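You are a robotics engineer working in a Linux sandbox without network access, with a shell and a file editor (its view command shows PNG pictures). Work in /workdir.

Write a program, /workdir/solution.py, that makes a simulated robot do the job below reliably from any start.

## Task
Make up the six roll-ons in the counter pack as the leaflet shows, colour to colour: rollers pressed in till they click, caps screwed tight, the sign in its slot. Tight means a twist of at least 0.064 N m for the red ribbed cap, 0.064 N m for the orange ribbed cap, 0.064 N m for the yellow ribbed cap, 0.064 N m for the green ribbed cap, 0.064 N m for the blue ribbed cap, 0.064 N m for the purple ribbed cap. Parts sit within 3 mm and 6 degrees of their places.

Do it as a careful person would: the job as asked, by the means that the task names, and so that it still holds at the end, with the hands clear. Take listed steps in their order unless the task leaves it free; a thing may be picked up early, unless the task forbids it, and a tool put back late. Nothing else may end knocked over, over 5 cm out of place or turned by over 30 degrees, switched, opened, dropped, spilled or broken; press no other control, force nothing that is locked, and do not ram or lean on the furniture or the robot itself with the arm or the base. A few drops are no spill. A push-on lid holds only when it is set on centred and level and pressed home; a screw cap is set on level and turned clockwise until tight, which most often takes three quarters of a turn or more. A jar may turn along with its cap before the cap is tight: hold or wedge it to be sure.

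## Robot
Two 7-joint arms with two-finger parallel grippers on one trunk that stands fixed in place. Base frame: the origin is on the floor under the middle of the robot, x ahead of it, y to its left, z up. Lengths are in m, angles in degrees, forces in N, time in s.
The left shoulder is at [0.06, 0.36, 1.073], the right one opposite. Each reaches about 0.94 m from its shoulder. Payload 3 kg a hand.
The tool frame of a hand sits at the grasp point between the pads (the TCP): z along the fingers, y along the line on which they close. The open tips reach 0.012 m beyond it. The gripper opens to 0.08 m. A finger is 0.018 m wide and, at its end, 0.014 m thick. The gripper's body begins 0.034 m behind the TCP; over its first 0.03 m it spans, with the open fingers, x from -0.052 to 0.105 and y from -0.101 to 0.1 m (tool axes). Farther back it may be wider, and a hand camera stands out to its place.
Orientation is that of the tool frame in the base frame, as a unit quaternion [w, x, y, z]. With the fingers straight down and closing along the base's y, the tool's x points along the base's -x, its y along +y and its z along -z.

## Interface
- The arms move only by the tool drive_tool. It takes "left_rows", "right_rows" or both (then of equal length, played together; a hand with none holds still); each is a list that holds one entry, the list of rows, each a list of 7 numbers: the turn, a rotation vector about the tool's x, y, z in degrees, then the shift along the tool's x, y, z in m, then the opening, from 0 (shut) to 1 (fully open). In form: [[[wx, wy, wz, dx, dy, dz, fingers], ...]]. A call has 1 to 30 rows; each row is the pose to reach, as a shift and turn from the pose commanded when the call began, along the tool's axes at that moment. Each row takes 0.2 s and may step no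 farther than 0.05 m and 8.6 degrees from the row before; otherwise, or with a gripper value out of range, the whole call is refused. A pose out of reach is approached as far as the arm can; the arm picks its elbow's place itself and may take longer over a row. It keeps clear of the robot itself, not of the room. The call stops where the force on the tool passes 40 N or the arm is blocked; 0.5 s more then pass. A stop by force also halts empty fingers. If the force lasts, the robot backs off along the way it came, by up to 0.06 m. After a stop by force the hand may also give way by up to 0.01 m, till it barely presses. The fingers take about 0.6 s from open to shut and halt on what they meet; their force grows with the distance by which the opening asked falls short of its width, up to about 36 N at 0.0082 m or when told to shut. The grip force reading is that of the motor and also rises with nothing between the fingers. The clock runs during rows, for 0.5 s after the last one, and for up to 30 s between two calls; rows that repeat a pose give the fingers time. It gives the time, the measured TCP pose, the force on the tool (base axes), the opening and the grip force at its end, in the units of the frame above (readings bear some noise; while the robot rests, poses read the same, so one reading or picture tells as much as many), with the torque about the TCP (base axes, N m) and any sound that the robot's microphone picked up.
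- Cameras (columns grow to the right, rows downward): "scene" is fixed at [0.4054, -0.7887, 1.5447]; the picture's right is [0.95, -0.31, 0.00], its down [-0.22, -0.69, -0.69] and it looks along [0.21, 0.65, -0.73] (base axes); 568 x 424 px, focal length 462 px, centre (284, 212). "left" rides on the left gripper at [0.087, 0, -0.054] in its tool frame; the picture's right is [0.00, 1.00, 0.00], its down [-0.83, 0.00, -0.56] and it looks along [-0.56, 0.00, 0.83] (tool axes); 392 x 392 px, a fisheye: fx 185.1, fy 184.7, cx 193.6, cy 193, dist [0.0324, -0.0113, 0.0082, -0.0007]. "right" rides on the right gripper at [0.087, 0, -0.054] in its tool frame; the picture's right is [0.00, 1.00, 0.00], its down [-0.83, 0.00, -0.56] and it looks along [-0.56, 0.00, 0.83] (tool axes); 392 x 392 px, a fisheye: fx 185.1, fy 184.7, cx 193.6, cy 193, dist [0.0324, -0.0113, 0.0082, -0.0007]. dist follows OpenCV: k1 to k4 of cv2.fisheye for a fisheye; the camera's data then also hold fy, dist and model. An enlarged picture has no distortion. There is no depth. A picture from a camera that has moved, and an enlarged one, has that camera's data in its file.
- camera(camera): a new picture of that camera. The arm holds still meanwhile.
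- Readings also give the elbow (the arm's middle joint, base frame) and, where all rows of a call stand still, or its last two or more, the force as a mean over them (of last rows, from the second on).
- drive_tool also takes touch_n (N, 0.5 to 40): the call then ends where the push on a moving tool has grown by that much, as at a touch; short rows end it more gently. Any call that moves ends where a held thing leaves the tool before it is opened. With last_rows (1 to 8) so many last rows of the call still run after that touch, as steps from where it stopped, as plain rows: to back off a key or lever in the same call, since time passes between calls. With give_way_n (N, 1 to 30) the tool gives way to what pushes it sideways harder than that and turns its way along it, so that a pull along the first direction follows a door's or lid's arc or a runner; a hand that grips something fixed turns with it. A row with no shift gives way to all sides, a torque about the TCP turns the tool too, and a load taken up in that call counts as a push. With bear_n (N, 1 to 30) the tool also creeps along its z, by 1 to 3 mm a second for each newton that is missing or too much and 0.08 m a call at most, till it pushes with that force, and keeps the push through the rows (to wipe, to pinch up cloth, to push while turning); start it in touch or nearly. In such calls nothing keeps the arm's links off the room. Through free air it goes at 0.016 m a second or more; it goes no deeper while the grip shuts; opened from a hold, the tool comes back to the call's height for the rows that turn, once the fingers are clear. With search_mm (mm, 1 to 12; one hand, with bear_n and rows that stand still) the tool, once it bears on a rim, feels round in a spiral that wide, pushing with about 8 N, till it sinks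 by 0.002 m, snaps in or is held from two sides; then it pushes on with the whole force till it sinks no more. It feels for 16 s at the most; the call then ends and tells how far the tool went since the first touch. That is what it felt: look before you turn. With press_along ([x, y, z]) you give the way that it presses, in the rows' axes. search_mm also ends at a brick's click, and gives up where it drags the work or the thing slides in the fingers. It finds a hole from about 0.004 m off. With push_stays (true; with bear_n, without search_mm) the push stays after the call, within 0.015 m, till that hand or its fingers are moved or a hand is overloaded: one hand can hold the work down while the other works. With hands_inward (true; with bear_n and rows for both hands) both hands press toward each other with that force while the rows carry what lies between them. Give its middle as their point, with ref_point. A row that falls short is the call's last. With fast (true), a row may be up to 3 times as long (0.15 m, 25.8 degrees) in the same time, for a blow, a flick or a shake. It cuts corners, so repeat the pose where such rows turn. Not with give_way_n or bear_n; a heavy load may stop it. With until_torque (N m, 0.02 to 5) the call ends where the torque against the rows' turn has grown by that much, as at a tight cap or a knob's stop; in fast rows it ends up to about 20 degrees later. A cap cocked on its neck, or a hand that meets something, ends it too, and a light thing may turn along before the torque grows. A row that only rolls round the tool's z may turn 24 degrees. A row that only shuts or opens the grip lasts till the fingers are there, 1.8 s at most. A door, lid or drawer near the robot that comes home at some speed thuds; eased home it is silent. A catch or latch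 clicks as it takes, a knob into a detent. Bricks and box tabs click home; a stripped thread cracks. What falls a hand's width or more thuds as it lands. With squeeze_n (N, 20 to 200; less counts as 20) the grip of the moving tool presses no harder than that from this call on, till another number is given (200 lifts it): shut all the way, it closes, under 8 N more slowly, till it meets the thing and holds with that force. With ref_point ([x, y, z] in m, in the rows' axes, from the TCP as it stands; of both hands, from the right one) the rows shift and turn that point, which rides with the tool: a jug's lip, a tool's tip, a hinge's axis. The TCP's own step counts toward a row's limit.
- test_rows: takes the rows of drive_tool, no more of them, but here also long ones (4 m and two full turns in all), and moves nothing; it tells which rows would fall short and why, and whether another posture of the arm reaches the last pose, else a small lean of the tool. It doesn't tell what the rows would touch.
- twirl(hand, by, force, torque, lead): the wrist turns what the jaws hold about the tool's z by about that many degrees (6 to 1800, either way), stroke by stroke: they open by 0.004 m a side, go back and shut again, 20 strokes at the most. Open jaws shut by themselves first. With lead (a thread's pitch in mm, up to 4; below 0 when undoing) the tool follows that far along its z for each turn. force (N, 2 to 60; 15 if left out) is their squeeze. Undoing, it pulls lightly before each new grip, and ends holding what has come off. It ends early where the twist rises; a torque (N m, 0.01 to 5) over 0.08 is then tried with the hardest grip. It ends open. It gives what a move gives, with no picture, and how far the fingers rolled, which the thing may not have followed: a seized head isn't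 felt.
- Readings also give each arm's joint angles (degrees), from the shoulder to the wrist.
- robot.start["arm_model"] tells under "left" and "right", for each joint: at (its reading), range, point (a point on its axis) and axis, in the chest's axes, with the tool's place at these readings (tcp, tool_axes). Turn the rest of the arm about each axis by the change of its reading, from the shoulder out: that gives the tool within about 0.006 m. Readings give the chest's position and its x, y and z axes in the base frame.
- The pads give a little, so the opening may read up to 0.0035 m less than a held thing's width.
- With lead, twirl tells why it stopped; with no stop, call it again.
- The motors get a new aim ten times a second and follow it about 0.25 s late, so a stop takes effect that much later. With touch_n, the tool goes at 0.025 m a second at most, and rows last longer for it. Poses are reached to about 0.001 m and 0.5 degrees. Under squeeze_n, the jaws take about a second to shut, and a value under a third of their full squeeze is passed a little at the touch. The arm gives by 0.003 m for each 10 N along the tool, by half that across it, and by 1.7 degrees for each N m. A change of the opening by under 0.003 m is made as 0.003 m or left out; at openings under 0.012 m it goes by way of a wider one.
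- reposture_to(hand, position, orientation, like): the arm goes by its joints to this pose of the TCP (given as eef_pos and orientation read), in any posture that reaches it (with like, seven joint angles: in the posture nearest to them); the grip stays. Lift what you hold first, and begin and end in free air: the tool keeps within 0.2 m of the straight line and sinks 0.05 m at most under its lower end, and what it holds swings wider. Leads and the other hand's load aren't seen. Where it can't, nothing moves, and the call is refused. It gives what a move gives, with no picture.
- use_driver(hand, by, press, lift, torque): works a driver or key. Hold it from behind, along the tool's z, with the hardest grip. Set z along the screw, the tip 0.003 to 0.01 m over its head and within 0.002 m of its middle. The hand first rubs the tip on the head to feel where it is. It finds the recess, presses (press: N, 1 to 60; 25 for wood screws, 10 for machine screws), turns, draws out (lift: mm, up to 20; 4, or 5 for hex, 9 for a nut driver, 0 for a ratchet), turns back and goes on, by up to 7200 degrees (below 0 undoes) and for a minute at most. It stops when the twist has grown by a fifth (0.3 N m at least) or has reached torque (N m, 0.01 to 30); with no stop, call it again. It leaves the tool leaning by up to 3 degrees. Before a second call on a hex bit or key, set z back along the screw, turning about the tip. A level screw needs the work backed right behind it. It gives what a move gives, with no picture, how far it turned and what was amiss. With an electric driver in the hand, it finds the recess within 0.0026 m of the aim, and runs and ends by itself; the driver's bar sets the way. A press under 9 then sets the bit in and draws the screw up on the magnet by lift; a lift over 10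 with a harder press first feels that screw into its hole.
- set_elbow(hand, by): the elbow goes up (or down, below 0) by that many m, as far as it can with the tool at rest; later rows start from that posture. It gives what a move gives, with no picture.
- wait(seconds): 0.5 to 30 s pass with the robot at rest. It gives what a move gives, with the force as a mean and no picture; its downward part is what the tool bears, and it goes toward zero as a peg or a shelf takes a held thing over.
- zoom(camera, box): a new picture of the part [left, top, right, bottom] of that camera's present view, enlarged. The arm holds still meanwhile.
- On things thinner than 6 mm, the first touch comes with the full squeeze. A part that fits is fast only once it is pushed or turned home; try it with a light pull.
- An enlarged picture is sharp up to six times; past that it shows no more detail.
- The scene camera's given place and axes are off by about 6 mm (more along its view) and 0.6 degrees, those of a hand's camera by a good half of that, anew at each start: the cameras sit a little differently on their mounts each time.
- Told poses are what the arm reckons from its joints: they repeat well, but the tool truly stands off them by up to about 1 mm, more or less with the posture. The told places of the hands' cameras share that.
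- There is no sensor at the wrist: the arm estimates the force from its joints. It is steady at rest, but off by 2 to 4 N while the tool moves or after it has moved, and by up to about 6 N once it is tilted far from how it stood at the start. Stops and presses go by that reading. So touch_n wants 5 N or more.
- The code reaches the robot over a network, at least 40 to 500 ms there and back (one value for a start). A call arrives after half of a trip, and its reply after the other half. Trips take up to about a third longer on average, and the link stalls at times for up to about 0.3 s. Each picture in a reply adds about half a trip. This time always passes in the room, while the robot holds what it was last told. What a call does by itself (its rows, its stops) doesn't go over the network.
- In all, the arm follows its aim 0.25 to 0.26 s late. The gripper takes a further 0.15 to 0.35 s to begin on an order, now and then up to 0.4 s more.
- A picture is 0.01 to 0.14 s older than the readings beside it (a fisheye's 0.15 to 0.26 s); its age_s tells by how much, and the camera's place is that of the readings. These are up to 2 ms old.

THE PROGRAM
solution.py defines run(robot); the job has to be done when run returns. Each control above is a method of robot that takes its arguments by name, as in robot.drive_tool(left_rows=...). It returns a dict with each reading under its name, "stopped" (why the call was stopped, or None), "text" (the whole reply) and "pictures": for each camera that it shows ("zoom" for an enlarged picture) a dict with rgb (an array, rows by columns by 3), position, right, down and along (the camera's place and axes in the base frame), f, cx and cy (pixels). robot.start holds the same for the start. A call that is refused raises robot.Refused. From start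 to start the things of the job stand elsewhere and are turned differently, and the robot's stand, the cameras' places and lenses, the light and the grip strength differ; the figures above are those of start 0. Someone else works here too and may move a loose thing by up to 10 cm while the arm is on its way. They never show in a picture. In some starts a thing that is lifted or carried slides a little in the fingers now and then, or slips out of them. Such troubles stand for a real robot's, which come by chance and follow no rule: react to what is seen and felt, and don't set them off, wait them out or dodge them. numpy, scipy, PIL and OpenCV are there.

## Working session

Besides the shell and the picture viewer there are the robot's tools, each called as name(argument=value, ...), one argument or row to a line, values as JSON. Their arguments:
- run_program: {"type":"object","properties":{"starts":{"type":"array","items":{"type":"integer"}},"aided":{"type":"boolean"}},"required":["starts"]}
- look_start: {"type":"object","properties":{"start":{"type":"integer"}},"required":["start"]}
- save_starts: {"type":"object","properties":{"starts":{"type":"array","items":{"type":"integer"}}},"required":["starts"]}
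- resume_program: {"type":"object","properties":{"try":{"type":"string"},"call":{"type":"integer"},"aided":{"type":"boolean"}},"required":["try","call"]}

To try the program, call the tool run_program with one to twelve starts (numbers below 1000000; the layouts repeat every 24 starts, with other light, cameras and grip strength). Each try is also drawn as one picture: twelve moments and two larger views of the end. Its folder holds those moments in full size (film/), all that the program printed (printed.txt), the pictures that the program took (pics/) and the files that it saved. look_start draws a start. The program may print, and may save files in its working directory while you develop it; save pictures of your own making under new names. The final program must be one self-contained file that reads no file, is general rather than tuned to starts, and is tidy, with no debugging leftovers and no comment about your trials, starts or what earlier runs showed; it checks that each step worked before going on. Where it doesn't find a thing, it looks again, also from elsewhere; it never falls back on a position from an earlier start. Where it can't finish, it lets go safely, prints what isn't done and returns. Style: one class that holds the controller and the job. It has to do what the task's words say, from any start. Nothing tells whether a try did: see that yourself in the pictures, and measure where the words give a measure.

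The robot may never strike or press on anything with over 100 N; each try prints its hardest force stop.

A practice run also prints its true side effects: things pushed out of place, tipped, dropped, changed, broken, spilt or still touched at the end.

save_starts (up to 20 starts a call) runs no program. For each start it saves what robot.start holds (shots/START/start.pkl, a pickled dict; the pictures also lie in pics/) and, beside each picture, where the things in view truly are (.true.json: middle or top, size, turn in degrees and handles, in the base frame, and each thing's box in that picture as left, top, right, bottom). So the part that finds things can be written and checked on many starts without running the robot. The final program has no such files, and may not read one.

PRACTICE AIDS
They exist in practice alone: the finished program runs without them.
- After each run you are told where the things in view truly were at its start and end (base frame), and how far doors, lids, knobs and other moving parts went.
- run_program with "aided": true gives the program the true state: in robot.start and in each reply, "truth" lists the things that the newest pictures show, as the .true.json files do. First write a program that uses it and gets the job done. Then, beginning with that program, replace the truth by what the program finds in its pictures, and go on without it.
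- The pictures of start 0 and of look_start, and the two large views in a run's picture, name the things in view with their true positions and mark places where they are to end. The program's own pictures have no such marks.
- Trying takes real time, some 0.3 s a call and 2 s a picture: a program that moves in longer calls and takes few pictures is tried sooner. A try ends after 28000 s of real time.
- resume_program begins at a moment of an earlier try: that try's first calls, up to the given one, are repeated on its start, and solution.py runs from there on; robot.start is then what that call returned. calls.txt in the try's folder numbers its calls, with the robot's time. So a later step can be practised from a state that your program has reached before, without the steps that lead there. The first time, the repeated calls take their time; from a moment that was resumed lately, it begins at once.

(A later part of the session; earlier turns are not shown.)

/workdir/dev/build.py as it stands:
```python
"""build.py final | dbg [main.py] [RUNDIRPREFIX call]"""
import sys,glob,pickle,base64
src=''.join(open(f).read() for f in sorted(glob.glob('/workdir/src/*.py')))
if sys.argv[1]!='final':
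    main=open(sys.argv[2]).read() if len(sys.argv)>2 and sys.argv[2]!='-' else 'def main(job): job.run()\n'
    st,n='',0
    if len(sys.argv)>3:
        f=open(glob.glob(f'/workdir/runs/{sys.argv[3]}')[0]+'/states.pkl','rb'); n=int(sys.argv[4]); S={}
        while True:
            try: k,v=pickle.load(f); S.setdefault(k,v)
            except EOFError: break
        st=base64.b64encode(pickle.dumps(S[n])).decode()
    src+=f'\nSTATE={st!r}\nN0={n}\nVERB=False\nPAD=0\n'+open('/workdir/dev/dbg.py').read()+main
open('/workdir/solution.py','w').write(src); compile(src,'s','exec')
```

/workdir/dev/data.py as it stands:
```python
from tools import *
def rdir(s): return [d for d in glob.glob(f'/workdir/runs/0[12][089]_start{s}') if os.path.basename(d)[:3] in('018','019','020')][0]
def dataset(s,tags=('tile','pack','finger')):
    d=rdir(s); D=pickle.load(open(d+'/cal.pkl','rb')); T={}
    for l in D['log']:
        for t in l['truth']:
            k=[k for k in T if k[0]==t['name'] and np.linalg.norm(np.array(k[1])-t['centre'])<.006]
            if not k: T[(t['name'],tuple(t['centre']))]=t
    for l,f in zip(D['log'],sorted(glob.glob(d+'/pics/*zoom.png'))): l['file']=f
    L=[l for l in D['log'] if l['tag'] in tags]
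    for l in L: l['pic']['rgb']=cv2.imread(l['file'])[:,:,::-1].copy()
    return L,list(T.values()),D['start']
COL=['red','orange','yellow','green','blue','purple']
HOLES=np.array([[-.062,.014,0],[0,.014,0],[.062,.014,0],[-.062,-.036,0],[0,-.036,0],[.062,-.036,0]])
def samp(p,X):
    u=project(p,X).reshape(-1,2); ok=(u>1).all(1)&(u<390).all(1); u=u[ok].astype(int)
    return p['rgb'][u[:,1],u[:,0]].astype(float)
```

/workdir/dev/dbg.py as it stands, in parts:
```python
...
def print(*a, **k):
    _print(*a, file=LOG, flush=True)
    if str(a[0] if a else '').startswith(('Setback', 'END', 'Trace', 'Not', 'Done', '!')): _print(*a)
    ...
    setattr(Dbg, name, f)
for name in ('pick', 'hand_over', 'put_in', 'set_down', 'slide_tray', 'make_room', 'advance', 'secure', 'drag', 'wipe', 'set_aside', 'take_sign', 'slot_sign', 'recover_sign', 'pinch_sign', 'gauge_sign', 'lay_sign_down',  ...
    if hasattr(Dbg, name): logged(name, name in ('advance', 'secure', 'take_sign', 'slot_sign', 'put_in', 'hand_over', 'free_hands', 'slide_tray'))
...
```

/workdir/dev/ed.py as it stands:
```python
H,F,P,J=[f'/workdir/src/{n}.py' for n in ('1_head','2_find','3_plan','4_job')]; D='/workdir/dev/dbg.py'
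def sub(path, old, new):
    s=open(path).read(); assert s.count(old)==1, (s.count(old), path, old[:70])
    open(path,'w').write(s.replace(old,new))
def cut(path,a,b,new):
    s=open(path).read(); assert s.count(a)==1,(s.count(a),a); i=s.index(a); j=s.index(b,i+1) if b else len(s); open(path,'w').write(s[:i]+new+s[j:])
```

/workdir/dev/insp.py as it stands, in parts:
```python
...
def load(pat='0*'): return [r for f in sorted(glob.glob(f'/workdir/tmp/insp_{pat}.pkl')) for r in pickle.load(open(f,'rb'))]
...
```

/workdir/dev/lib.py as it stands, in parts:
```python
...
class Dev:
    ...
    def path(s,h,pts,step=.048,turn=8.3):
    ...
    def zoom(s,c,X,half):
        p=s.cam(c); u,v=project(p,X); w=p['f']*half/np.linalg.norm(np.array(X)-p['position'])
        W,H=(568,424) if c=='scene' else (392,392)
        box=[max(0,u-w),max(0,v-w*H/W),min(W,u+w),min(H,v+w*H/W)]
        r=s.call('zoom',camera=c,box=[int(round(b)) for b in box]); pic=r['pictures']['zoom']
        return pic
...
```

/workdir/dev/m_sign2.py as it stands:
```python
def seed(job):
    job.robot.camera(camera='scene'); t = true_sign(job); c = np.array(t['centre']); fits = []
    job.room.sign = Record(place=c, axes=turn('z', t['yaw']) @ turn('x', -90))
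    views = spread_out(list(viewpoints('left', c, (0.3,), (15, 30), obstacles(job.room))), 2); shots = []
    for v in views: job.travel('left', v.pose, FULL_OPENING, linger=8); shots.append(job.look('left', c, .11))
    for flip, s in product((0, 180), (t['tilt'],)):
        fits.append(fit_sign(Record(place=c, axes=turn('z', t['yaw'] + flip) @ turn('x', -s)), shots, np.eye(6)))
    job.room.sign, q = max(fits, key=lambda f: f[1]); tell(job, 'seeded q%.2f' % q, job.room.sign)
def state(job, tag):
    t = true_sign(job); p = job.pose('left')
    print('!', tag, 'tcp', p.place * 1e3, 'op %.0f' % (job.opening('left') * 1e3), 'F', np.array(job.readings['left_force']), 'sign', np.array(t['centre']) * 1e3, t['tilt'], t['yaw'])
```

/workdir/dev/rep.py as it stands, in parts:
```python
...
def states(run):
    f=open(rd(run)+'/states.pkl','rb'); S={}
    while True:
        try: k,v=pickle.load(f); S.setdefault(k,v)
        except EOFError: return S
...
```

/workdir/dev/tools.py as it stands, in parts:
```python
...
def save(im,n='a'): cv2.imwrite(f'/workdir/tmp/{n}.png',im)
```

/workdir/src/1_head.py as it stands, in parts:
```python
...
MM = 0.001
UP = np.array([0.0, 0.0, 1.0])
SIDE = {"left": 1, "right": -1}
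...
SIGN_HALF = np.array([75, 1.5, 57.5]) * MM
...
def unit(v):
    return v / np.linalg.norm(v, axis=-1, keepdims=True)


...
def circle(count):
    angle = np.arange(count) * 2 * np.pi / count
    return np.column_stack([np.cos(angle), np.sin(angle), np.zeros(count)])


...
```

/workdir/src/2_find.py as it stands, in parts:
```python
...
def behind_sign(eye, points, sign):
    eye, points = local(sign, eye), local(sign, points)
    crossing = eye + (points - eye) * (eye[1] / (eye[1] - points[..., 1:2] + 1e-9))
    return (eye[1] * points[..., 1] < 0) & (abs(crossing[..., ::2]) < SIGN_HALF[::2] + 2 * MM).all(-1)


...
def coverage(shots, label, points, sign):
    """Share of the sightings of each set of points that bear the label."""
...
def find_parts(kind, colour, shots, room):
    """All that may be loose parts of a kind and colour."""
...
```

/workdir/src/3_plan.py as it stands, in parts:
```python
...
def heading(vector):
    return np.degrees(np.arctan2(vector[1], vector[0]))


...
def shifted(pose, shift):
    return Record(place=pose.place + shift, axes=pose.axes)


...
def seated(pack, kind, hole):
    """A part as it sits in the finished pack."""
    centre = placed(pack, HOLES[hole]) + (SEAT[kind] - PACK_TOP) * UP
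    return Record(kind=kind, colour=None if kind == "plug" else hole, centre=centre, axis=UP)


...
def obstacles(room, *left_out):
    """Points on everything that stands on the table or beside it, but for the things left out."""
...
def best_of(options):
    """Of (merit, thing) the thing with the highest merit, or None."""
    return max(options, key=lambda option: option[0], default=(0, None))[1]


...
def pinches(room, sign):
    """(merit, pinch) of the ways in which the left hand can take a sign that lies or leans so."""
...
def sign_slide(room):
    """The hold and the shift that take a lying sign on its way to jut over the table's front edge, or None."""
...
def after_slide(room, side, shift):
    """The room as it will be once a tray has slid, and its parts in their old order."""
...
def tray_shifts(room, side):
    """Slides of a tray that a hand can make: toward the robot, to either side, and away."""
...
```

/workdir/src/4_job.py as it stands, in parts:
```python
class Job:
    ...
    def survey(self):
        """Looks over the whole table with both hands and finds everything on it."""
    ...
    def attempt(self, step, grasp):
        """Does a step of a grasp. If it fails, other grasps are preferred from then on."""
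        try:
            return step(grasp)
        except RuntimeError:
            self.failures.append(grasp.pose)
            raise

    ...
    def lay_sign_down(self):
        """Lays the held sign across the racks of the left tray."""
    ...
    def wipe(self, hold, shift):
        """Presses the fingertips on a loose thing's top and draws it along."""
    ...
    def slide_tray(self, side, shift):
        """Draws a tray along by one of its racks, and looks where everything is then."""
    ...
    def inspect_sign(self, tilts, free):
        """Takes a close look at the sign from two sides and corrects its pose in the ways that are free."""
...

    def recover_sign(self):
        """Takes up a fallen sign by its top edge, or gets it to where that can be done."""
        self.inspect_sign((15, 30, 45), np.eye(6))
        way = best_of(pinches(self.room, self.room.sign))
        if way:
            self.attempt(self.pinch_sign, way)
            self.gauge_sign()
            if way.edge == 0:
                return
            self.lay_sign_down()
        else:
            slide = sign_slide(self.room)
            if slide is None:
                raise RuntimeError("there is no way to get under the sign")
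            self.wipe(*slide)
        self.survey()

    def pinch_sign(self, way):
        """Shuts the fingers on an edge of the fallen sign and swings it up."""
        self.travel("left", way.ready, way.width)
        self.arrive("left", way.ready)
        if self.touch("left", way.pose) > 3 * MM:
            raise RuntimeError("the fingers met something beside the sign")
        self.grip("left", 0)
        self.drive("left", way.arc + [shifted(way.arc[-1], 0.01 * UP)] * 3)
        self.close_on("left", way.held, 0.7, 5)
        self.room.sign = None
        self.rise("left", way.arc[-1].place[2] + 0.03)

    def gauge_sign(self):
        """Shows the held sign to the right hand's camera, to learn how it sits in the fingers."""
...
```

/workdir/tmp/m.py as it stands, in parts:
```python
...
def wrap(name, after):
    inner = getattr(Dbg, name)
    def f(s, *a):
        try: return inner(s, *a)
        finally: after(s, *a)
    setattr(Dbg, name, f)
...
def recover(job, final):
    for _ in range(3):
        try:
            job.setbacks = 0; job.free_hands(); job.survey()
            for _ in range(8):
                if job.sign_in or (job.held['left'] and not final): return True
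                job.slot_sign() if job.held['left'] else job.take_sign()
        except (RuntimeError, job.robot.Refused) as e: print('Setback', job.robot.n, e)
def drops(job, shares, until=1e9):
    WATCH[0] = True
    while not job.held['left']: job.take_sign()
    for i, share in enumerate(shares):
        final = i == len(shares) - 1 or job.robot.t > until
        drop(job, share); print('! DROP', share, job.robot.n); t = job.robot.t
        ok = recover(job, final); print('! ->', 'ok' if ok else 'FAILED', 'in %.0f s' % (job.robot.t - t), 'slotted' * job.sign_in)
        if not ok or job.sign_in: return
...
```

View /workdir/tmp/a.png

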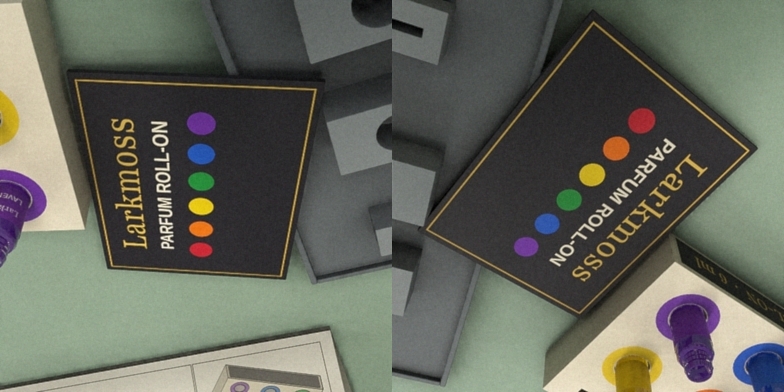

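```bash
cd /workdir && sed -n '/^def sign_slide/,$p' src/3_plan.py
```

```text
def sign_slide(room):
    """The hold and the shift that take a lying sign on its way to jut over the table's front edge, or None."""
    sign, points = room.sign, obstacles(room, room.sign)
    normal = np.copysign(1, sign.axes[2, 1]) * sign.axes[:, 1]
    flat, half = level_pose(*sign.place[:2], heading(sign.axes[:, 0]), 0), SIGN_HALF[::2]
    in_way = points[(points - sign.place) @ normal > MM]
    holds = [(abs(pitch) / 15, Record(place=sign.place + 0.022 * UP, axes=tool_axes(yaw, pitch)), 0)
             for yaw, pitch in lattice(range(0, 360, 30), (0, -15, -30))]
    forward = np.array([room.front + 0.03 - sign.place[0], 0, 0])
    for y in sorted(np.arange(-30, 31) / 100, key=abs):
        aside = np.array([0, y, 0])
        for first, then in ((aside + forward, 0 * forward), (aside, forward)):
            if is_free(flat, half, first, in_way) and is_free(shifted(flat, first), half, then, in_way):
                shift = first / max(np.linalg.norm(first) / LONGEST_WIPE, 1)
                hold = best_hold(holds, shift, points, points)
                if hold and np.linalg.norm(shift) > 5 * MM:
                    return hold, shift


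def resting_pitches(held):
    """The tool's pitches at which a held part, once let go, stands upright or comes to lie."""
    if abs(held.axis[1]) > 0.5:
        return [0]
    pitches = []
    for offset, tolerance in ((0, 0), (90, 35), (-90, 35)):
        wanted = wrapped(upright_pitch(held) + offset)
        pitch = np.clip(wanted, -50, 28)
        if abs(pitch - wanted) <= tolerance:
            pitches.append(pitch)
    return sorted(pitches, key=abs) or [0]


def resting_places(hand, held, hole, start, room):
    """Poses, likeliest first, from which a held part can be left in the open, ready to be taken for its hole."""
    points, pitches, width = obstacles(room), resting_pitches(held), 2 * abs(skin(held)[:, 1]).max() + 0.012
    stands = (tool_axes(0, pitches[0]) @ held.axis)[2] > 0.9
    takers = [side if stands else OTHER[side] for side in SIDE if setting(side, taken_over(held), hole, room)]
    spots = lattice(np.arange(room.front + 0.05, 0.8, 0.02), np.arange(-0.5, 0.55, 0.02), [TABLE])
    spots[:, 2] = floor_under(room, spots)
    space = KDTree(points[:, :2]).query(spots[:, :2])[0] - SHAPES[held.kind].half
    away = np.maximum(reach(hand, spots), np.min([reach(side, spots) for side in takers or [hand]], 0))
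    cost = (np.linalg.norm(spots - start, axis=1) + 10 * np.maximum(0.035 - space, 0) + 9 * (space < 0.004)
            + 12 * np.maximum(away - 0.75, 0) + 8 * np.maximum(room.front + 0.07 - spots[:, 0], 0))
    for _ in range(16):
        spot = spots[cost.argmin()]
        cost[np.linalg.norm(spots - spot, axis=1) < 0.035] += 0.3
        for pitch in pitches:
            down = -tool_axes(0, pitch)[2]
            height = max((skin(held) @ down).max(), (hand_corners(width) @ down).max() + 1.5 * MM) - held.centre @ down
            yield from settings(hand, held, spot + height * UP, pitch, room, points, width)[::2]


def is_free(pose, half, shift, points):
    """Whether a level thing can slide by a shift without closing in on any of the points."""
    points = local(pose, points[points[:, 2] < PACK_TOP])[:, :2]
    needed = np.minimum(box_distance(points, half) - MM, 0.012)
    steps = (shift @ pose.axes)[:2] * np.linspace(0, 1, 15)[1:, None, None]
    return (box_distance(points - steps, half) > needed).all()


def crowding(room, holes):
    """By how much something tall stands within the sweep of a hand that turns a cap over one of these holes."""
    points = obstacles(room)
    tall = points[(points[:, 2] > 0.845) & (points[:, 2] < 0.95), :2]
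    return np.maximum(HAND_SWEEP - KDTree(tall).query(holes[..., :2])[0], 0).max(-1)


def work_spots(pack):
    return placed(pack, np.vstack([HOLES, SLOT]))


def is_handy(room, shift, limit):
    """Whether the pack, after a shift, is within a reach of the left hand and leaves room to turn the caps."""
    spots = work_spots(room.pack) + shift
    return reach("left", spots).max() < limit and crowding(room, spots[:6]) < 0.008


def can_slide(room, shift, points):
    """Whether the pack can slide by a shift, and stays on the table."""
    corners = placed(room.pack, lattice((-1, 1), (-1, 1), [0]) * PACK_HALF)
    stays = shift[0] >= 0 or corners[:, 0].min() + shift[0] > room.front + 0.005
    return stays and is_free(room.pack, PACK_HALF[:2], shift, points)


def pack_shift(room):
    """The short, free slide after which the left hand reaches all of the pack, and the right hand most of it."""
    shifts = lattice(np.arange(-24, 7), np.arange(-20, 21), [0]) / 100
    spots = work_spots(room.pack) + shifts[:, None]
    far = {hand: np.maximum(reach(hand, spots) - EASY_REACH, 0) for hand in SIDE}
    cost = (np.linalg.norm(shifts, axis=1) + 30 * far["left"].max(1) + 3 * far["right"][:, :6].max(1)
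            + 20 * crowding(room, spots[:, :6]))
    points = obstacles(room, room.pack)
    return next(shift for shift in shifts[np.argsort(cost)] if can_slide(room, shift, points))


def pack_dodges(room):
    """The holds and shifts that take the pack a little aside and leave it handy."""
    points = obstacles(room, room.pack)
    for shift in np.vstack([0.025 * circle(8), 0.05 * circle(8)]):
        if is_handy(room, shift, UPRIGHT_REACH) and can_slide(room, shift, points):
            hold = pack_hold(room, shift)
            if hold:
                yield hold, shift


def riders(room, side):
    """What stands on a tray."""
    things = [(part, part.centre) for part in room.parts] + ([(room.sign, room.sign.place)] if room.sign else [])
    return [thing for thing, place in things if (abs(local(room.trays[side], place))[:2] < TRAY_HALF).all()]


def after_slide(room, side, shift):
    """The room as it will be once a tray has slid, and its parts in their old order."""
    moved = riders(room, side)
    parts = [altered(part, centre=part.centre + shift * any(part is other for other in moved)) for part in room.parts]
    sign = shifted(room.sign, shift) if side == "left" and room.sign else room.sign
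    trays = {**room.trays, side: shifted(room.trays[side], shift)}
    return altered(room, parts=parts, sign=sign, trays=trays)


def tray_shifts(room, side):
    """Slides of a tray that a hand can make: toward the robot, to either side, and away."""
    tray, holes = room.trays[side], placed(room.pack, HOLES)
    points = obstacles(room, tray, *riders(room, side))

    def is_feasible(shift):
        return (tray.place[0] + shift[0] > room.front + 0.07 and is_free(tray, TRAY_HALF, shift, points)
                and crowding(after_slide(room, side, shift), holes) <= crowding(room, holes)
                and tray_hold(room, side, shift) is not None)

    toward = lattice((-0.09, -0.07, -0.05), (0, 0.03, -0.03))
    for choices in (toward, [(0, 0.04)], [(0, -0.04)], [(0.04, 0)], [(0, 0.12), (0, 0.08)], [(0, -0.12), (0, -0.08)]):
        yield from islice(filter(is_feasible, (tray.axes @ [x, y, 0] for x, y in choices)), 1)


def best_hold(holds, shift, points, fixed):
    """Of (cost, pose, width) the best in which a hand can take hold of a thing and follow it through a slide."""
    options = [(min(ease(hand, pose), ease(hand, shifted(pose, shift))), cost, hand, pose, width)
               for hand in SIDE for cost, pose, width in holds]
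    for comfort, _, hand, pose, width in sorted(options, key=lambda option: option[1] - option[0]):
        if comfort > 0.2 and clearance(hand, pose, width, points, hollow=True) > 3.5 * MM and all(
                clearance(hand, shifted(pose, share * shift), width, fixed) > 4 * MM for share in (0.5, 1)):
            return Record(hand=hand, pose=pose, width=width)


def tray_hold(room, side, shift):
    """A grip across one of a tray's racks."""
    tray, holds = room.trays[side], []
    for x, half_x, half_y, top in FITTINGS[side][:2]:
        for y, yaw, pitch in lattice(np.linspace(-1, 1, 15) * (half_y - 0.012), (90, -90), (0, -15)):
            place = placed(tray, np.array([x, y, max(top - 0.002, TRAY_FLOOR + 0.015) - pitch * 1e-4]))
            pose = Record(place=place, axes=tray.axes @ tool_axes(yaw, pitch))
            holds.append((8 * abs(y) - pitch / 15, pose, 2 * half_x + 0.012))
    return best_hold(holds, shift, obstacles(room), obstacles(room, tray, *riders(room, side)))


def pack_hold(room, shift):
    """A grip on a bottle in the pack or, while that is empty, both open fingertips just above its top."""
    spots = [(0, -0.011, 90), (0, 0.037, 90), (-0.031, -0.005, 0), (0.031, -0.005, 0),
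             (-0.04, -0.011, 90), (0.04, -0.011, 90), (-0.084, 0, 0), (0.084, 0, 0)]
    height, width = 0.019, PRESS_WIDTH
    if room.done:
        spots = [(*HOLES[hole, :2], yaw) for kind, hole in room.done if kind == "bottle" for yaw in range(0, 180, 30)]
        height, width = 0.031, 0.033
    holds = [(5 * np.hypot(x, y) + abs(pitch) / 15,
              Record(place=placed(room.pack, np.array([x, y, height])),
                     axes=room.pack.axes @ tool_axes(yaw + way, pitch)), width)
             for x, y, yaw in spots for way, pitch in lattice((0, 180), (0, -15, 15, -30))]
    return best_hold(holds, shift, obstacles(room), obstacles(room, room.pack))


def unhidden(eye, points, parts):
    """Which points no part hides from the eye."""
    rays = points[:, None] + np.arange(0, 0.1, 0.004)[:, None] * unit(eye - points)[:, None]
    return np.all([part_distance(part, rays).min(1) > 1.5 * MM for part in parts] + [np.ones(len(points))], 0)


def camera_pose(eye, point):
    """The tool's pose at which its camera looks from the eye straight at a point."""
    ray = unit(point - eye)
    axes = tool_axes(heading(ray), np.degrees(np.arccos(-ray[2])) - CAMERA_TILT)
    return Record(place=eye - axes @ CAMERA_PLACE, axes=axes)


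def viewpoints(hand, point, distances, tilts, points):
    """Poses in free air from which the hand's camera looks at a point."""
    for yaw, tilt in lattice(range(0, 360, 20), tilts):
        for distance in distances:
            back = turn("z", yaw) @ turn("y", -tilt) @ UP
            pose = camera_pose(point + distance * back, point)
            if ease(hand, pose) > 0.25 and pose.place[2] > 0.85 and clearance(hand, pose, 0.08, points) > 0.02:
                yield Record(pose=pose, eye=point + distance * back, back=back, yaw=yaw, tilt=tilt)
                break


def spread_out(views, count):
    """So many of the views, as unlike in yaw and tilt as they can be."""
    marks = np.array([np.r_[unit(view.back[:2]), view.tilt / 45] for view in views])
    chosen = [0]
    for _ in range(count - 1):
        chosen.append(np.linalg.norm(marks[:, None] - marks[chosen], axis=-1).min(1).argmax())
    return [views[index] for index in chosen]


def view_pair(hand, part, room, grasp):
    """Two clear views of a part from well apart; one shows an end of it, the last is near the grasp."""
    views = list(viewpoints(hand, part.centre, (0.24, 0.3), (15, 30, 45), obstacles(room)))
    others = [other for other in room.parts if 0 < np.linalg.norm(other.centre - part.centre) < 0.12]
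    others += [seated(room.pack, *entry) for entry in room.done if entry[0] == "bottle"]
    marks = skin(part)[::10]
    for view in views:
        clear = unhidden(view.eye, marks, others)
        if room.sign:
            clear &= ~behind_sign(view.eye, marks, room.sign)
        to_top = marks + (view.eye - marks) * np.maximum(PACK_TOP - marks[:, 2:], 0) / (view.eye[2] - marks[:, 2:])
        clear &= box_distance(local(room.pack, to_top)[:, :2], PACK_HALF[:2]) > 2 * MM
        view.merit = 6 * clear.mean() - abs(attitude(hand, view.pose)[1] - attitude(hand, grasp)[1]) / 600
        view.end_on = min(abs(view.back @ part.axis), 0.6) * (part.kind == "cap")

    def merit(pair):
        first, last = pair
        apart = min(np.linalg.norm(first.back - last.back), 0.8)
        return first.merit + 1.5 * last.merit + 3 * apart + 3 * max(first.end_on, last.end_on)

    return [view.pose for view in max(permutations(views, 2), key=merit, default=[])]


def meeting(room):
    """The poses of both hands for a hand-over, each leaning 45 degrees, low and away from the pack and the edge."""
    points = obstacles(room)
    spots = lattice(np.arange(room.front + 0.08, 0.8, 0.02), np.arange(-0.24, 0.25, 0.02), np.arange(0.82, 0.95, 0.02))
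    off_pack = box_distance(local(room.pack, spots)[:, :2], PACK_HALF[:2])
    cost = (spots[:, 2] + 2 * np.maximum(0.04 - off_pack, 0) + 0.3 * np.maximum(0.1 - off_pack, 0)
            + 0.4 * np.maximum(room.front + 0.18 - spots[:, 0], 0) + 0.05 * abs(spots[:, 1]))
    for spot in spots[np.argsort(cost)]:
        poses = {hand: Record(place=spot, axes=tool_axes(-90 * side, 45)) for hand, side in SIDE.items()}
        sweep = [(hand, shifted(pose, [0, SIDE[hand] * back, 0])) for hand, pose in poses.items()
                 for back in (0, 0.03, 0.06, 0.09)]
        if all(ease(hand, pose) > 0.3 and clearance(hand, pose, 0.04, points) > 0.02 for hand, pose in sweep):
            return poses
    raise RuntimeError("there is no room for a hand-over")


def route(hand, start, goal, step):
    """The poses on the straight way to a goal, the wrist turning the way that its range allows."""
    (lean, yaw), (last_lean, last_yaw) = attitude(hand, start), attitude(hand, goal)
    degrees = abs(last_yaw - yaw) + 1.1 * np.degrees(np.linalg.norm(last_lean - lean))
    count = int(max(np.linalg.norm(goal.place - start.place) / step, degrees / 8.2)) + 1
    return [Record(place=start.place + share * (goal.place - start.place),
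                   axes=Rotation.from_rotvec(lean + share * (last_lean - lean)).as_matrix()
                   @ tool_axes(yaw + share * (last_yaw - yaw)))
            for share in np.arange(1, count + 1) / count]
```

```bash
cd /workdir && cat > tmp/e1.py <<'EOF'
import sys
sys.path.insert(0,'/workdir/dev')
from ed import *
cut(J, '    def recover_sign(self):', '    def pinch_sign(self, way):', '''    def recover_sign(self):
        """Takes up a fallen sign by its top edge, or gets it to where that can be done."""
        self.inspect_sign((15, 30, 45), np.eye(6))
        way = best_of(pinches(self.room, self.room.sign))
        if way is None:
            self.slide_sign()
            return
        self.attempt(self.pinch_sign, way)
        self.gauge_sign()
        if way.edge:
            self.lay_sign_down()
            self.survey()

    def slide_sign(self):
        """Draws a sign that lies flat toward the table's front edge, or slides a tray out of its way."""
        room, slide = self.room, sign_slide(self.room)
        if slide:
            self.wipe(*slide)
            room.sign = shifted(room.sign, slide[1])
            return
        options = [((shift @ (room.trays[side].place - room.sign.place)), (side, shift)) for side in SIDE
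                   for shift in tray_shifts(room, side) if sign_slide(after_slide(room, side, shift))]
        if not options:
            raise RuntimeError("there is no way to get under the sign")
        self.slide_tray(*best_of(options))

''')
sub(P, '''    sign = shifted(room.sign, shift) if side == "left" and room.sign else room.sign
''', '''    sign = shifted(room.sign, shift) if any(room.sign is other for other in moved) else room.sign
''')
sub(D, "'pinch_sign'", "'pinch_sign', 'slide_sign'")
EOF
python3 tmp/e1.py && cat > tmp/t1.py <<'EOF'
import sys, pickle, time
sys.path.insert(0, '/workdir/dev')
exec(''.join(open(f'/workdir/src/{f}').read() for f in ('1_head.py','2_find.py','3_plan.py','4_job.py')))
np.set_printoptions(precision=1, suppress=True)
f = open('/workdir/runs/060_start48/states.pkl', 'rb'); S = []
while True:
    try: S.append(pickle.load(f))
    except EOFError: break
print([n for n, _ in S])
room = S[-1][1]['room']
print(room.front, room.sides, room.trays['left'].place, room.trays['left'].yaw, room.sign.place)
for side in SIDE:
    for shift in tray_shifts(room, side):
        t = time.time(); r = sign_slide(after_slide(room, side, shift)); print(side, shift * 1e3, r and r[1] * 1e3, time.time() - t)
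EOF
export OMP_NUM_THREADS=1 OPENBLAS_NUM_THREADS=1; python3 tmp/t1.py
```

```text
[470, 490, 553, 642, 672, 734, 739, 739, 739, 803, 809, 809, 809, 873, 878, 878]
0.512 [-0.7  0.6] [0.7 0.3 0. ] -8.881784197001252e-16 [0.8 0.1 0.7]
left [-90.   0.   0.] None 0.7173213958740234
left [ 0. 40.  0.] None 0.6949846744537354
left [40. -0.  0.] None 0.7621264457702637
left [  0. 120.   0.] None 0.6460862159729004
right [-90.   0.   0.] None 0.7198693752288818
```

```bash
cd /workdir && cat > dev/plot_room.py <<'EOF'
def plot_room(room, path='/workdir/tmp/a.png', extra=()):
    img = np.full((700, 1400, 3), 255, np.uint8)
    pts = obstacles(room)
    for p in pts[np.argsort(pts[:, 2])]:
        c = int(np.clip((p[2] - .74) / .1, 0, 1) * 255)
        cv2.circle(img, (int(700 - p[1] * 1000), int(1100 - p[0] * 1000)), 1, (255 - c, 0, c), -1)
    for p in extra: cv2.circle(img, (int(700 - p[1] * 1000), int(1100 - p[0] * 1000)), 3, (0, 160, 0), -1)
    cv2.line(img, (0, int(1100 - room.front * 1000)), (1400, int(1100 - room.front * 1000)), (0, 0, 0))
    cv2.imwrite(path, img)
EOF
cat >> tmp/t1.py <<'EOF'
exec(open('/workdir/dev/plot_room.py').read())
plot_room(room)
EOF
python3 tmp/t1.py >/dev/null
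```

```text
(no output)
```

View /workdir/tmp/a.png

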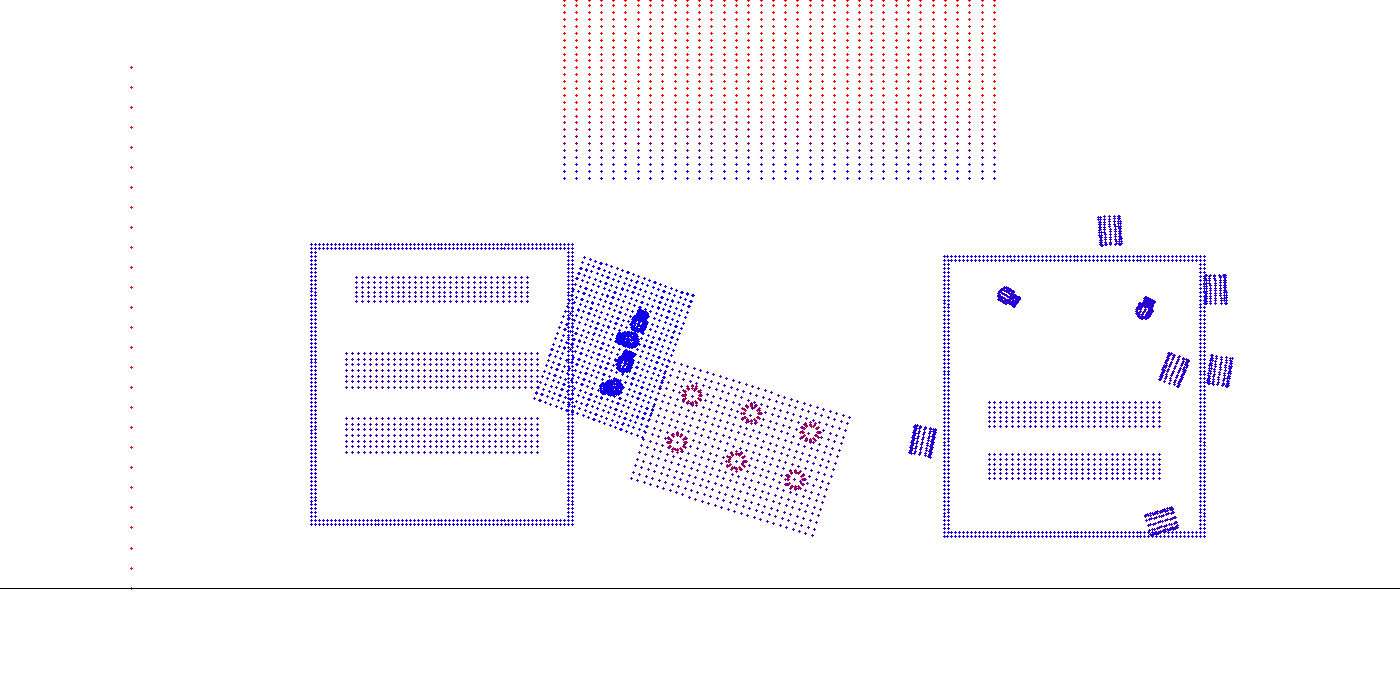

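```bash
cd /workdir && sed -n '/^def fit_sign/,/^def find_fallen_sign/p;/^def is_capped/,/^def [a-hj-z]/p;/^def in_view/,/^def [a-hj-z]/p;/^def behind_sign/,/^def [c-z]/p' src/2_find.py
```

```text
def in_view(shot, points, sign=None):
    """Which points are in the picture, hidden neither by the fingers nor by the sign."""
    seen = lookup(shot, shot.labels, points, UNSEEN) != UNSEEN
    return seen if sign is None else seen & ~behind_sign(shot.eye, points, sign)


def behind_sign(eye, points, sign):
def behind_sign(eye, points, sign):
    eye, points = local(sign, eye), local(sign, points)
    crossing = eye + (points - eye) * (eye[1] / (eye[1] - points[..., 1:2] + 1e-9))
    return (eye[1] * points[..., 1] < 0) & (abs(crossing[..., ::2]) < SIGN_HALF[::2] + 2 * MM).all(-1)


def nudged(pose, x):
def fit_sign(sign, shots, free, tolerances=(4, 1.5, 0.5)):
    """Fits the sign to its dots and its outline; free holds the ways it can move as rows."""
    dots = SIGN_DOTS[:, None] + 7 * MM * circle(10)[:, [0, 2, 1]]
    edge = border(SIGN_HALF[0], SIGN_HALF[2], 0.012)[:, [0, 2, 1]]
    edge = edge[edge[:, 2] > -0.035]
    for tolerance in tolerances:
        marks = []
        for shot in shots:
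            facing = unit(local(sign, shot.eye))[1]
            if abs(facing) > 0.12:
                face = np.array([-np.sign(facing), 1, 1]), np.array([0, np.sign(facing) * SIGN_HALF[1], 0])
                marks += [(shot, colour, dot * face[0] + face[1]) for colour, dot in enumerate(dots)]
                marks.append((shot, BLACK, edge - face[1] * (edge[:, 2:] > 0.055)))
        marks = [(shot, label, points[in_view(shot, placed(sign, points))]) for shot, label, points in marks]
        marks = [mark for mark in marks if len(mark[2])]
        if not marks:
            return sign, 0

        def gaps(x):
            pose = nudged(sign, x @ free)
            return np.concatenate([edge_gap(shot, label, placed(pose, points)) for shot, label, points in marks])

        x = settle(gaps, np.zeros(len(free)), tolerance * MM)
        sign, misfit = nudged(sign, x @ free), abs(gaps(x))
    return sign, np.mean(misfit < MM)


def upright_sign(tray):
    foot = placed(tray, np.array([FITTINGS["left"][2][0], 0, 0.748]))
    return Record(place=foot + SIGN_HALF[2] * UP, axes=turn("z", heading(tray.axes[:, 0]) - 90))


def slotted_sign(pack):
    return Record(place=placed(pack, SLOT) + (SIGN_HALF[2] - SLOT_DEPTH) * UP, axes=pack.axes)


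def find_sign(shots, upright):
    """The sign near an upright pose in its holder or its slot, where it can lean a little either way."""
    sign, quality = fit_sign(upright, shots, SIGN_PLAY)
    return sign if quality > 0.3 else None


def find_fallen_sign(shots):
def is_capped(shots, room, hole):
    """Whether a cap shows where it belongs in the pack."""
    points = seated(room.pack, "cap", hole).centre + np.array([5, 8, 11])[:, None, None] * MM * UP + 4 * MM * circle(5)
    return coverage(shots, hole, points.reshape(-1, 3), room.sign) > 0.4


def fit_part(part, shots, sign=None, free=None, tolerances=(3, 1.2, 0.5)):
```

```bash
cd /workdir && sed -n '/^def coverage/,/^def [d-z]/p' src/2_find.py; sed -n '/^def find_loose/,$p' src/2_find.py
```

```text
def coverage(shots, label, points, sign):
    """Share of the sightings of each set of points that bear the label."""
    hits = total = 0
    for shot in shots:
        seen = in_view(shot, points, sign)
        hits = hits + (seen & (lookup(shot, shot.labels, points, UNSEEN) == label)).sum(-1)
        total = total + seen.sum(-1)
    return hits / np.maximum(total, points.shape[-2] * np.clip(len(shots), 1, 2) * 0.6)


def is_capped(shots, room, hole):
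def find_loose(shots, room, wanted):
    """The likeliest loose parts, as many of each (kind, colour) as are wanted, no two in one place."""
    wanted, found = list(wanted), []
    candidates = [part for name in set(wanted) for part in find_parts(*name, shots, room)]

    def doubt(part):
        failures = sum(np.linalg.norm(pose.place - part.centre) < 0.025 for pose in room.failures)
        return 0.2 * failures - part.quality - 0.2 * (part.kind == "bottle")

    for part in sorted(candidates, key=doubt):
        if (part.kind, part.colour) in wanted and all(part_distance(other, part.centre) > 3 * MM for other in found):
            wanted.remove((part.kind, part.colour))
            found.append(part)
    return found
```

```bash
cd /workdir && cat > tmp/e1.py <<'EOF'
import sys
sys.path.insert(0,'/workdir/dev')
from ed import *
sub(F, '''def is_capped(shots, room, hole):
    """Whether a cap shows where it belongs in the pack."""
    points = seated(room.pack, "cap", hole).centre + np.array([5, 8, 11])[:, None, None] * MM * UP + 4 * MM * circle(5)
    return coverage(shots, hole, points.reshape(-1, 3), room.sign) > 0.4
''', '''def is_covered(room, point):
    """Whether the fallen sign lies over a point."""
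    return room.sign is not None and behind_sign(point + UP, point - 5 * MM * UP, room.sign)


def is_capped(shots, room, hole):
    """Whether a cap shows where it belongs in the pack, or cannot be seen there."""
    centre = seated(room.pack, "cap", hole).centre
    points = centre + np.array([5, 8, 11])[:, None, None] * MM * UP + 4 * MM * circle(5)
    return is_covered(room, centre) or coverage(shots, hole, points.reshape(-1, 3), room.sign) > 0.4
''')
sub(F, '''    candidates = [part for name in set(wanted) for part in find_parts(*name, shots, room)]
''', '''    candidates = [part for name in set(wanted) for part in find_parts(*name, shots, room)
                  if not is_covered(room, part.centre)]
''')
sub(P, '''heading(sign.axes[:, 0]), 0), SIGN_HALF[::2]
''', '''heading(sign.axes[:, 0]), 0), SIGN_HALF[::2] - 9 * MM
''')
cut(J, '        options = [((shift @ (room.trays[side].place', '    def pinch_sign(self, way):', '''        side = min(SIDE, key=lambda side: np.linalg.norm(room.trays[side].place - room.sign.place))
        away = unit(room.trays[side].place - room.sign.place)
        shift = best_of([(shift @ away + bool(sign_slide(after_slide(room, side, shift))), shift)
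                         for shift in tray_shifts(room, side) if shift @ away > 0.02])
        if shift is None:
            raise RuntimeError("there is no way to get under the sign")
        self.slide_tray(side, shift)

''')
EOF
python3 tmp/e1.py && sed -i 's/^print(room.front/room.parts = [p for p in room.parts if not is_covered(room, p.centre)]; print(len(room.parts)); print(room.front/' tmp/t1.py && python3 tmp/t1.py; sed -i 's/for _ in range(8):/for _ in range(14):/' dev/m_sign.py;  (cat dev/m_sign.py dev/m_sign2.py; cat <<'EOF'
LOUD=1
wrap('wipe', lambda s, h, sh: print('!  wiped', h.hand, sh * 1e3))
wrap('slide_tray', lambda s, side, sh: print('!  tray', side, sh * 1e3))
def main(job):
    drops(job, (.5, .8))
EOF
) > tmp/m.py; python3 dev/build.py dbg tmp/m.py 053_start48 470
```

```text
[470, 490, 553, 642, 672, 734, 739, 739, 739, 803, 809, 809, 809, 873, 878, 878]
8
0.512 [-0.7  0.6] [0.7 0.3 0. ] -8.881784197001252e-16 [0.8 0.1 0.7]
left [-90.   0.   0.] None 0.6552574634552002
left [ 0. 40.  0.] None 0.6593368053436279
left [40. -0.  0.] None 0.694617748260498
left [  0. 120.   0.] [ 0. 70.  0.] 0.20282649993896484
right [-90.   0.   0.] None 0.6896319389343262
```

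resume_program(
  try="053_start48",
  call=470,
  aided=true,
)

```text
start 48: the program ran to its end; ended at 1425 s after 298 calls; force stops 0; side effects: none; picture: runs/061_start48/film.png
truly, at the start (base frame, m): counter pack middle [0.683, -0.067, 0.755], turned 71.0 degrees; red slim bottle middle [0.76, 0.17, 0.756], turned 178.0 degrees; orange slim bottle middle [0.611, 0.29, 0.778], turned -165.0 degrees; yellow slim bottle middle [0.762, 0.332, 0.778], turned 135.0 degrees; green slim bottle middle [0.608, 0.369, 0.778], turned 92.0 degrees; blue slim bottle middle [0.546, 0.139, 0.772], turned 137.0 degrees; purple slim bottle middle [0.721, 0.117, 0.757], turned -21.0 degrees; black sign middle [0.813, 0.259, 0.805], turned -89.0 degrees; roller plug middle [0.594, -0.321, 0.753], turned 84.0 degrees; red ribbed cap middle [0.579, -0.463, 0.756], turned -164.0 degrees; roller plug middle [0.826, -0.223, 0.747], turned 122.0 degrees; orange ribbed cap middle [0.731, -0.475, 0.757], turned -111.0 degrees; roller plug middle [0.545, -0.249, 0.747], turned 64.0 degrees; yellow ribbed cap middle [0.659, -0.223, 0.75], turned 170.0 degrees; roller plug middle [0.676, -0.274, 0.753], turned -108.0 degrees; green ribbed cap middle [0.811, -0.517, 0.75], turned 95.0 degrees
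truly, at the end (base frame, m): counter pack middle [0.652, -0.041, 0.755], turned 73.0 degrees; red slim bottle middle [0.62, -0.095, 0.778], turned -102.0 degrees; orange slim bottle middle [0.639, -0.037, 0.778], turned 47.0 degrees; yellow slim bottle middle [0.658, 0.022, 0.778], turned -16.0 degrees; green slim bottle middle [0.668, -0.111, 0.778], turned -57.0 degrees; blue slim bottle middle [0.686, -0.052, 0.778], turned -10.0 degrees; purple slim bottle middle [0.704, 0.007, 0.778], turned -117.0 degrees; black sign middle [0.643, 0.064, 0.785], turned 90.0 degrees; roller plug middle [0.594, -0.321, 0.753], turned 84.0 degrees; red ribbed cap middle [0.579, -0.463, 0.756], turned -164.0 degrees; orange ribbed cap middle [0.731, -0.475, 0.757], turned -111.0 degrees; roller plug middle [0.545, -0.249, 0.747], turned 64.0 degrees; yellow ribbed cap middle [0.659, -0.223, 0.75], turned 170.0 degrees; roller plug middle [0.676, -0.274, 0.753], turned -108.0 degrees; green ribbed cap middle [0.811, -0.517, 0.75], turned 95.0 degrees; roller plug middle [0.804, -0.308, 0.753], turned -34.0 degrees
!  inspected [813.7 258.7 805.5] lean 3 top to 1 err [ 0.3  0.3 -0.5] 4
! DROP 0.5 490
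!  surveyed [681.   65.1 778.4] lean 50 top to -96 err [ 1.  -0.1 -0.4] 50
!  inspected [680.6  64.9 777.6] lean 48 top to -96 err [1.4 0.1 0.4] 50
!  pinched edge 0 lean 18 plan [-45.    0.   45.5] held True
!  gauged [645.  149.7 957.6] lean 0 top to 89 err [ 0.   0.3 -0.6] 0
!  in hand [-45.8   0.   40.8] [-0. -0. -1.]
! -> ok in 153 s 
! DROP 0.8 579
! surveyed none; true (array([643.,  64., 785.]), 90, 90.0)
Setback 642 the sign was not found
! surveyed none; true (array([643.,  64., 785.]), 90, 90.0)
Setback 706 the sign was not found
! surveyed none; true (array([643.,  64., 785.]), 90, 90.0)
Setback 768 the sign was not found
! -> FAILED in 248 s 
END 768 calls t 1423.5 cpu 109 done 6 fast 6 sign False
```

```bash
cd /workdir && python3 - <<'EOF'
import pickle, glob, numpy as np
from PIL import Image
d='runs/061_start48'
fs=sorted(glob.glob(d+'/pics/*zoom.png'),key=lambda f:int(f.split('/')[-1].split('_')[0]))[-48:]
sel=[fs[i] for i in (0,6,12,18)]
o=Image.new('RGB',(392*4,392))
for i,f in enumerate(sel): o.paste(Image.open(f).convert('RGB').resize((392,392)),(392*i,0))
o.save('tmp/a.png')
EOF
cat dev/off.py | head -40; ls dev | tr '\n' ' '
```

```text
import sys,time,pickle,os
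from data import dataset,save,hcat,vcat,ortho
import glob
exec(''.join(open(f).read() for f in sorted(glob.glob('/workdir/src/*.py'))))
np.set_printoptions(precision=2,suppress=True,linewidth=200)
PAL=np.array([[0,0,255],[0,128,255],[0,255,255],[0,200,0],[255,60,0],[200,0,160],[255,255,255],[0,0,0],[110,110,110],[150,190,150],[255,0,255]],np.uint8)
def mk(l):
    p=l['pic']; U,_,V=np.linalg.svd(np.stack([p['right'],p['down'],p['along']],1)); e=np.array(p['position'])
    return Record(hand=l['hand'],tag=l['tag'],rgb=p['rgb'],told_eye=e,told_axes=U@V,f=p['f'],centre=np.array([p['cx'],p['cy']]),scale=p['f']/((l['at']-e)@p['along']),tool=Record(place=l['pose'][0],axes=l['pose'][1]),width=l['opening'])
def get(s):
    L,T,S=dataset(s); P=[mk(l) for l in L]; C=pickle.load(open(f'/workdir/tmp/cal{s}.pkl','rb'))
    for p in P: develop(p,*C[p.hand][:2])
    return P,T,C
def pic(p): return dict(rgb=p.rgb,position=p.eye,right=p.axes[:,0],down=p.axes[:,1],along=p.axes[:,2],f=p.f,cx=p.centre[0],cy=p.centre[1])
def pmap(f,a):
    from multiprocessing import Pool
    cv2.setNumThreads(1)
    with Pool(2) as p: return p.map(f,a,1)
ba.py build.py data.py dbg.py dry.py e1.py e10.py e2.py e3.py e4.py e5.py e6.py e7.py e8.py e9.py ed.py end_sheet.py err054.py fm.py insp.py last.py lg.sh lib.py lint.py m1.py m2.py m20.py m21.py m22.py m3.py m4.py m_sign.py m_sign2.py mc.py mc2.py mc3.py mk.sh off.py plot_room.py rep.py sc1.py sheet.py t1.py t10.py t11.py t12.py t13.py t14.py t15.py t16.py t2.py t20.py t21.py t22.py t23.py t24.py t25.py t26.py t27.py t28.py t3.py t4.py t5.py t50.py t51.py t52.py t53.py t54.py t55.py t56.py t57.py t58.py t59.py t6.py t60.py t61.py t62.py t63.py t64.py t7.py t70.py t71.py t72.py t73.py t74.py t75.py t76.py t77.py t8.py t9.py tools.py tr.py 
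```

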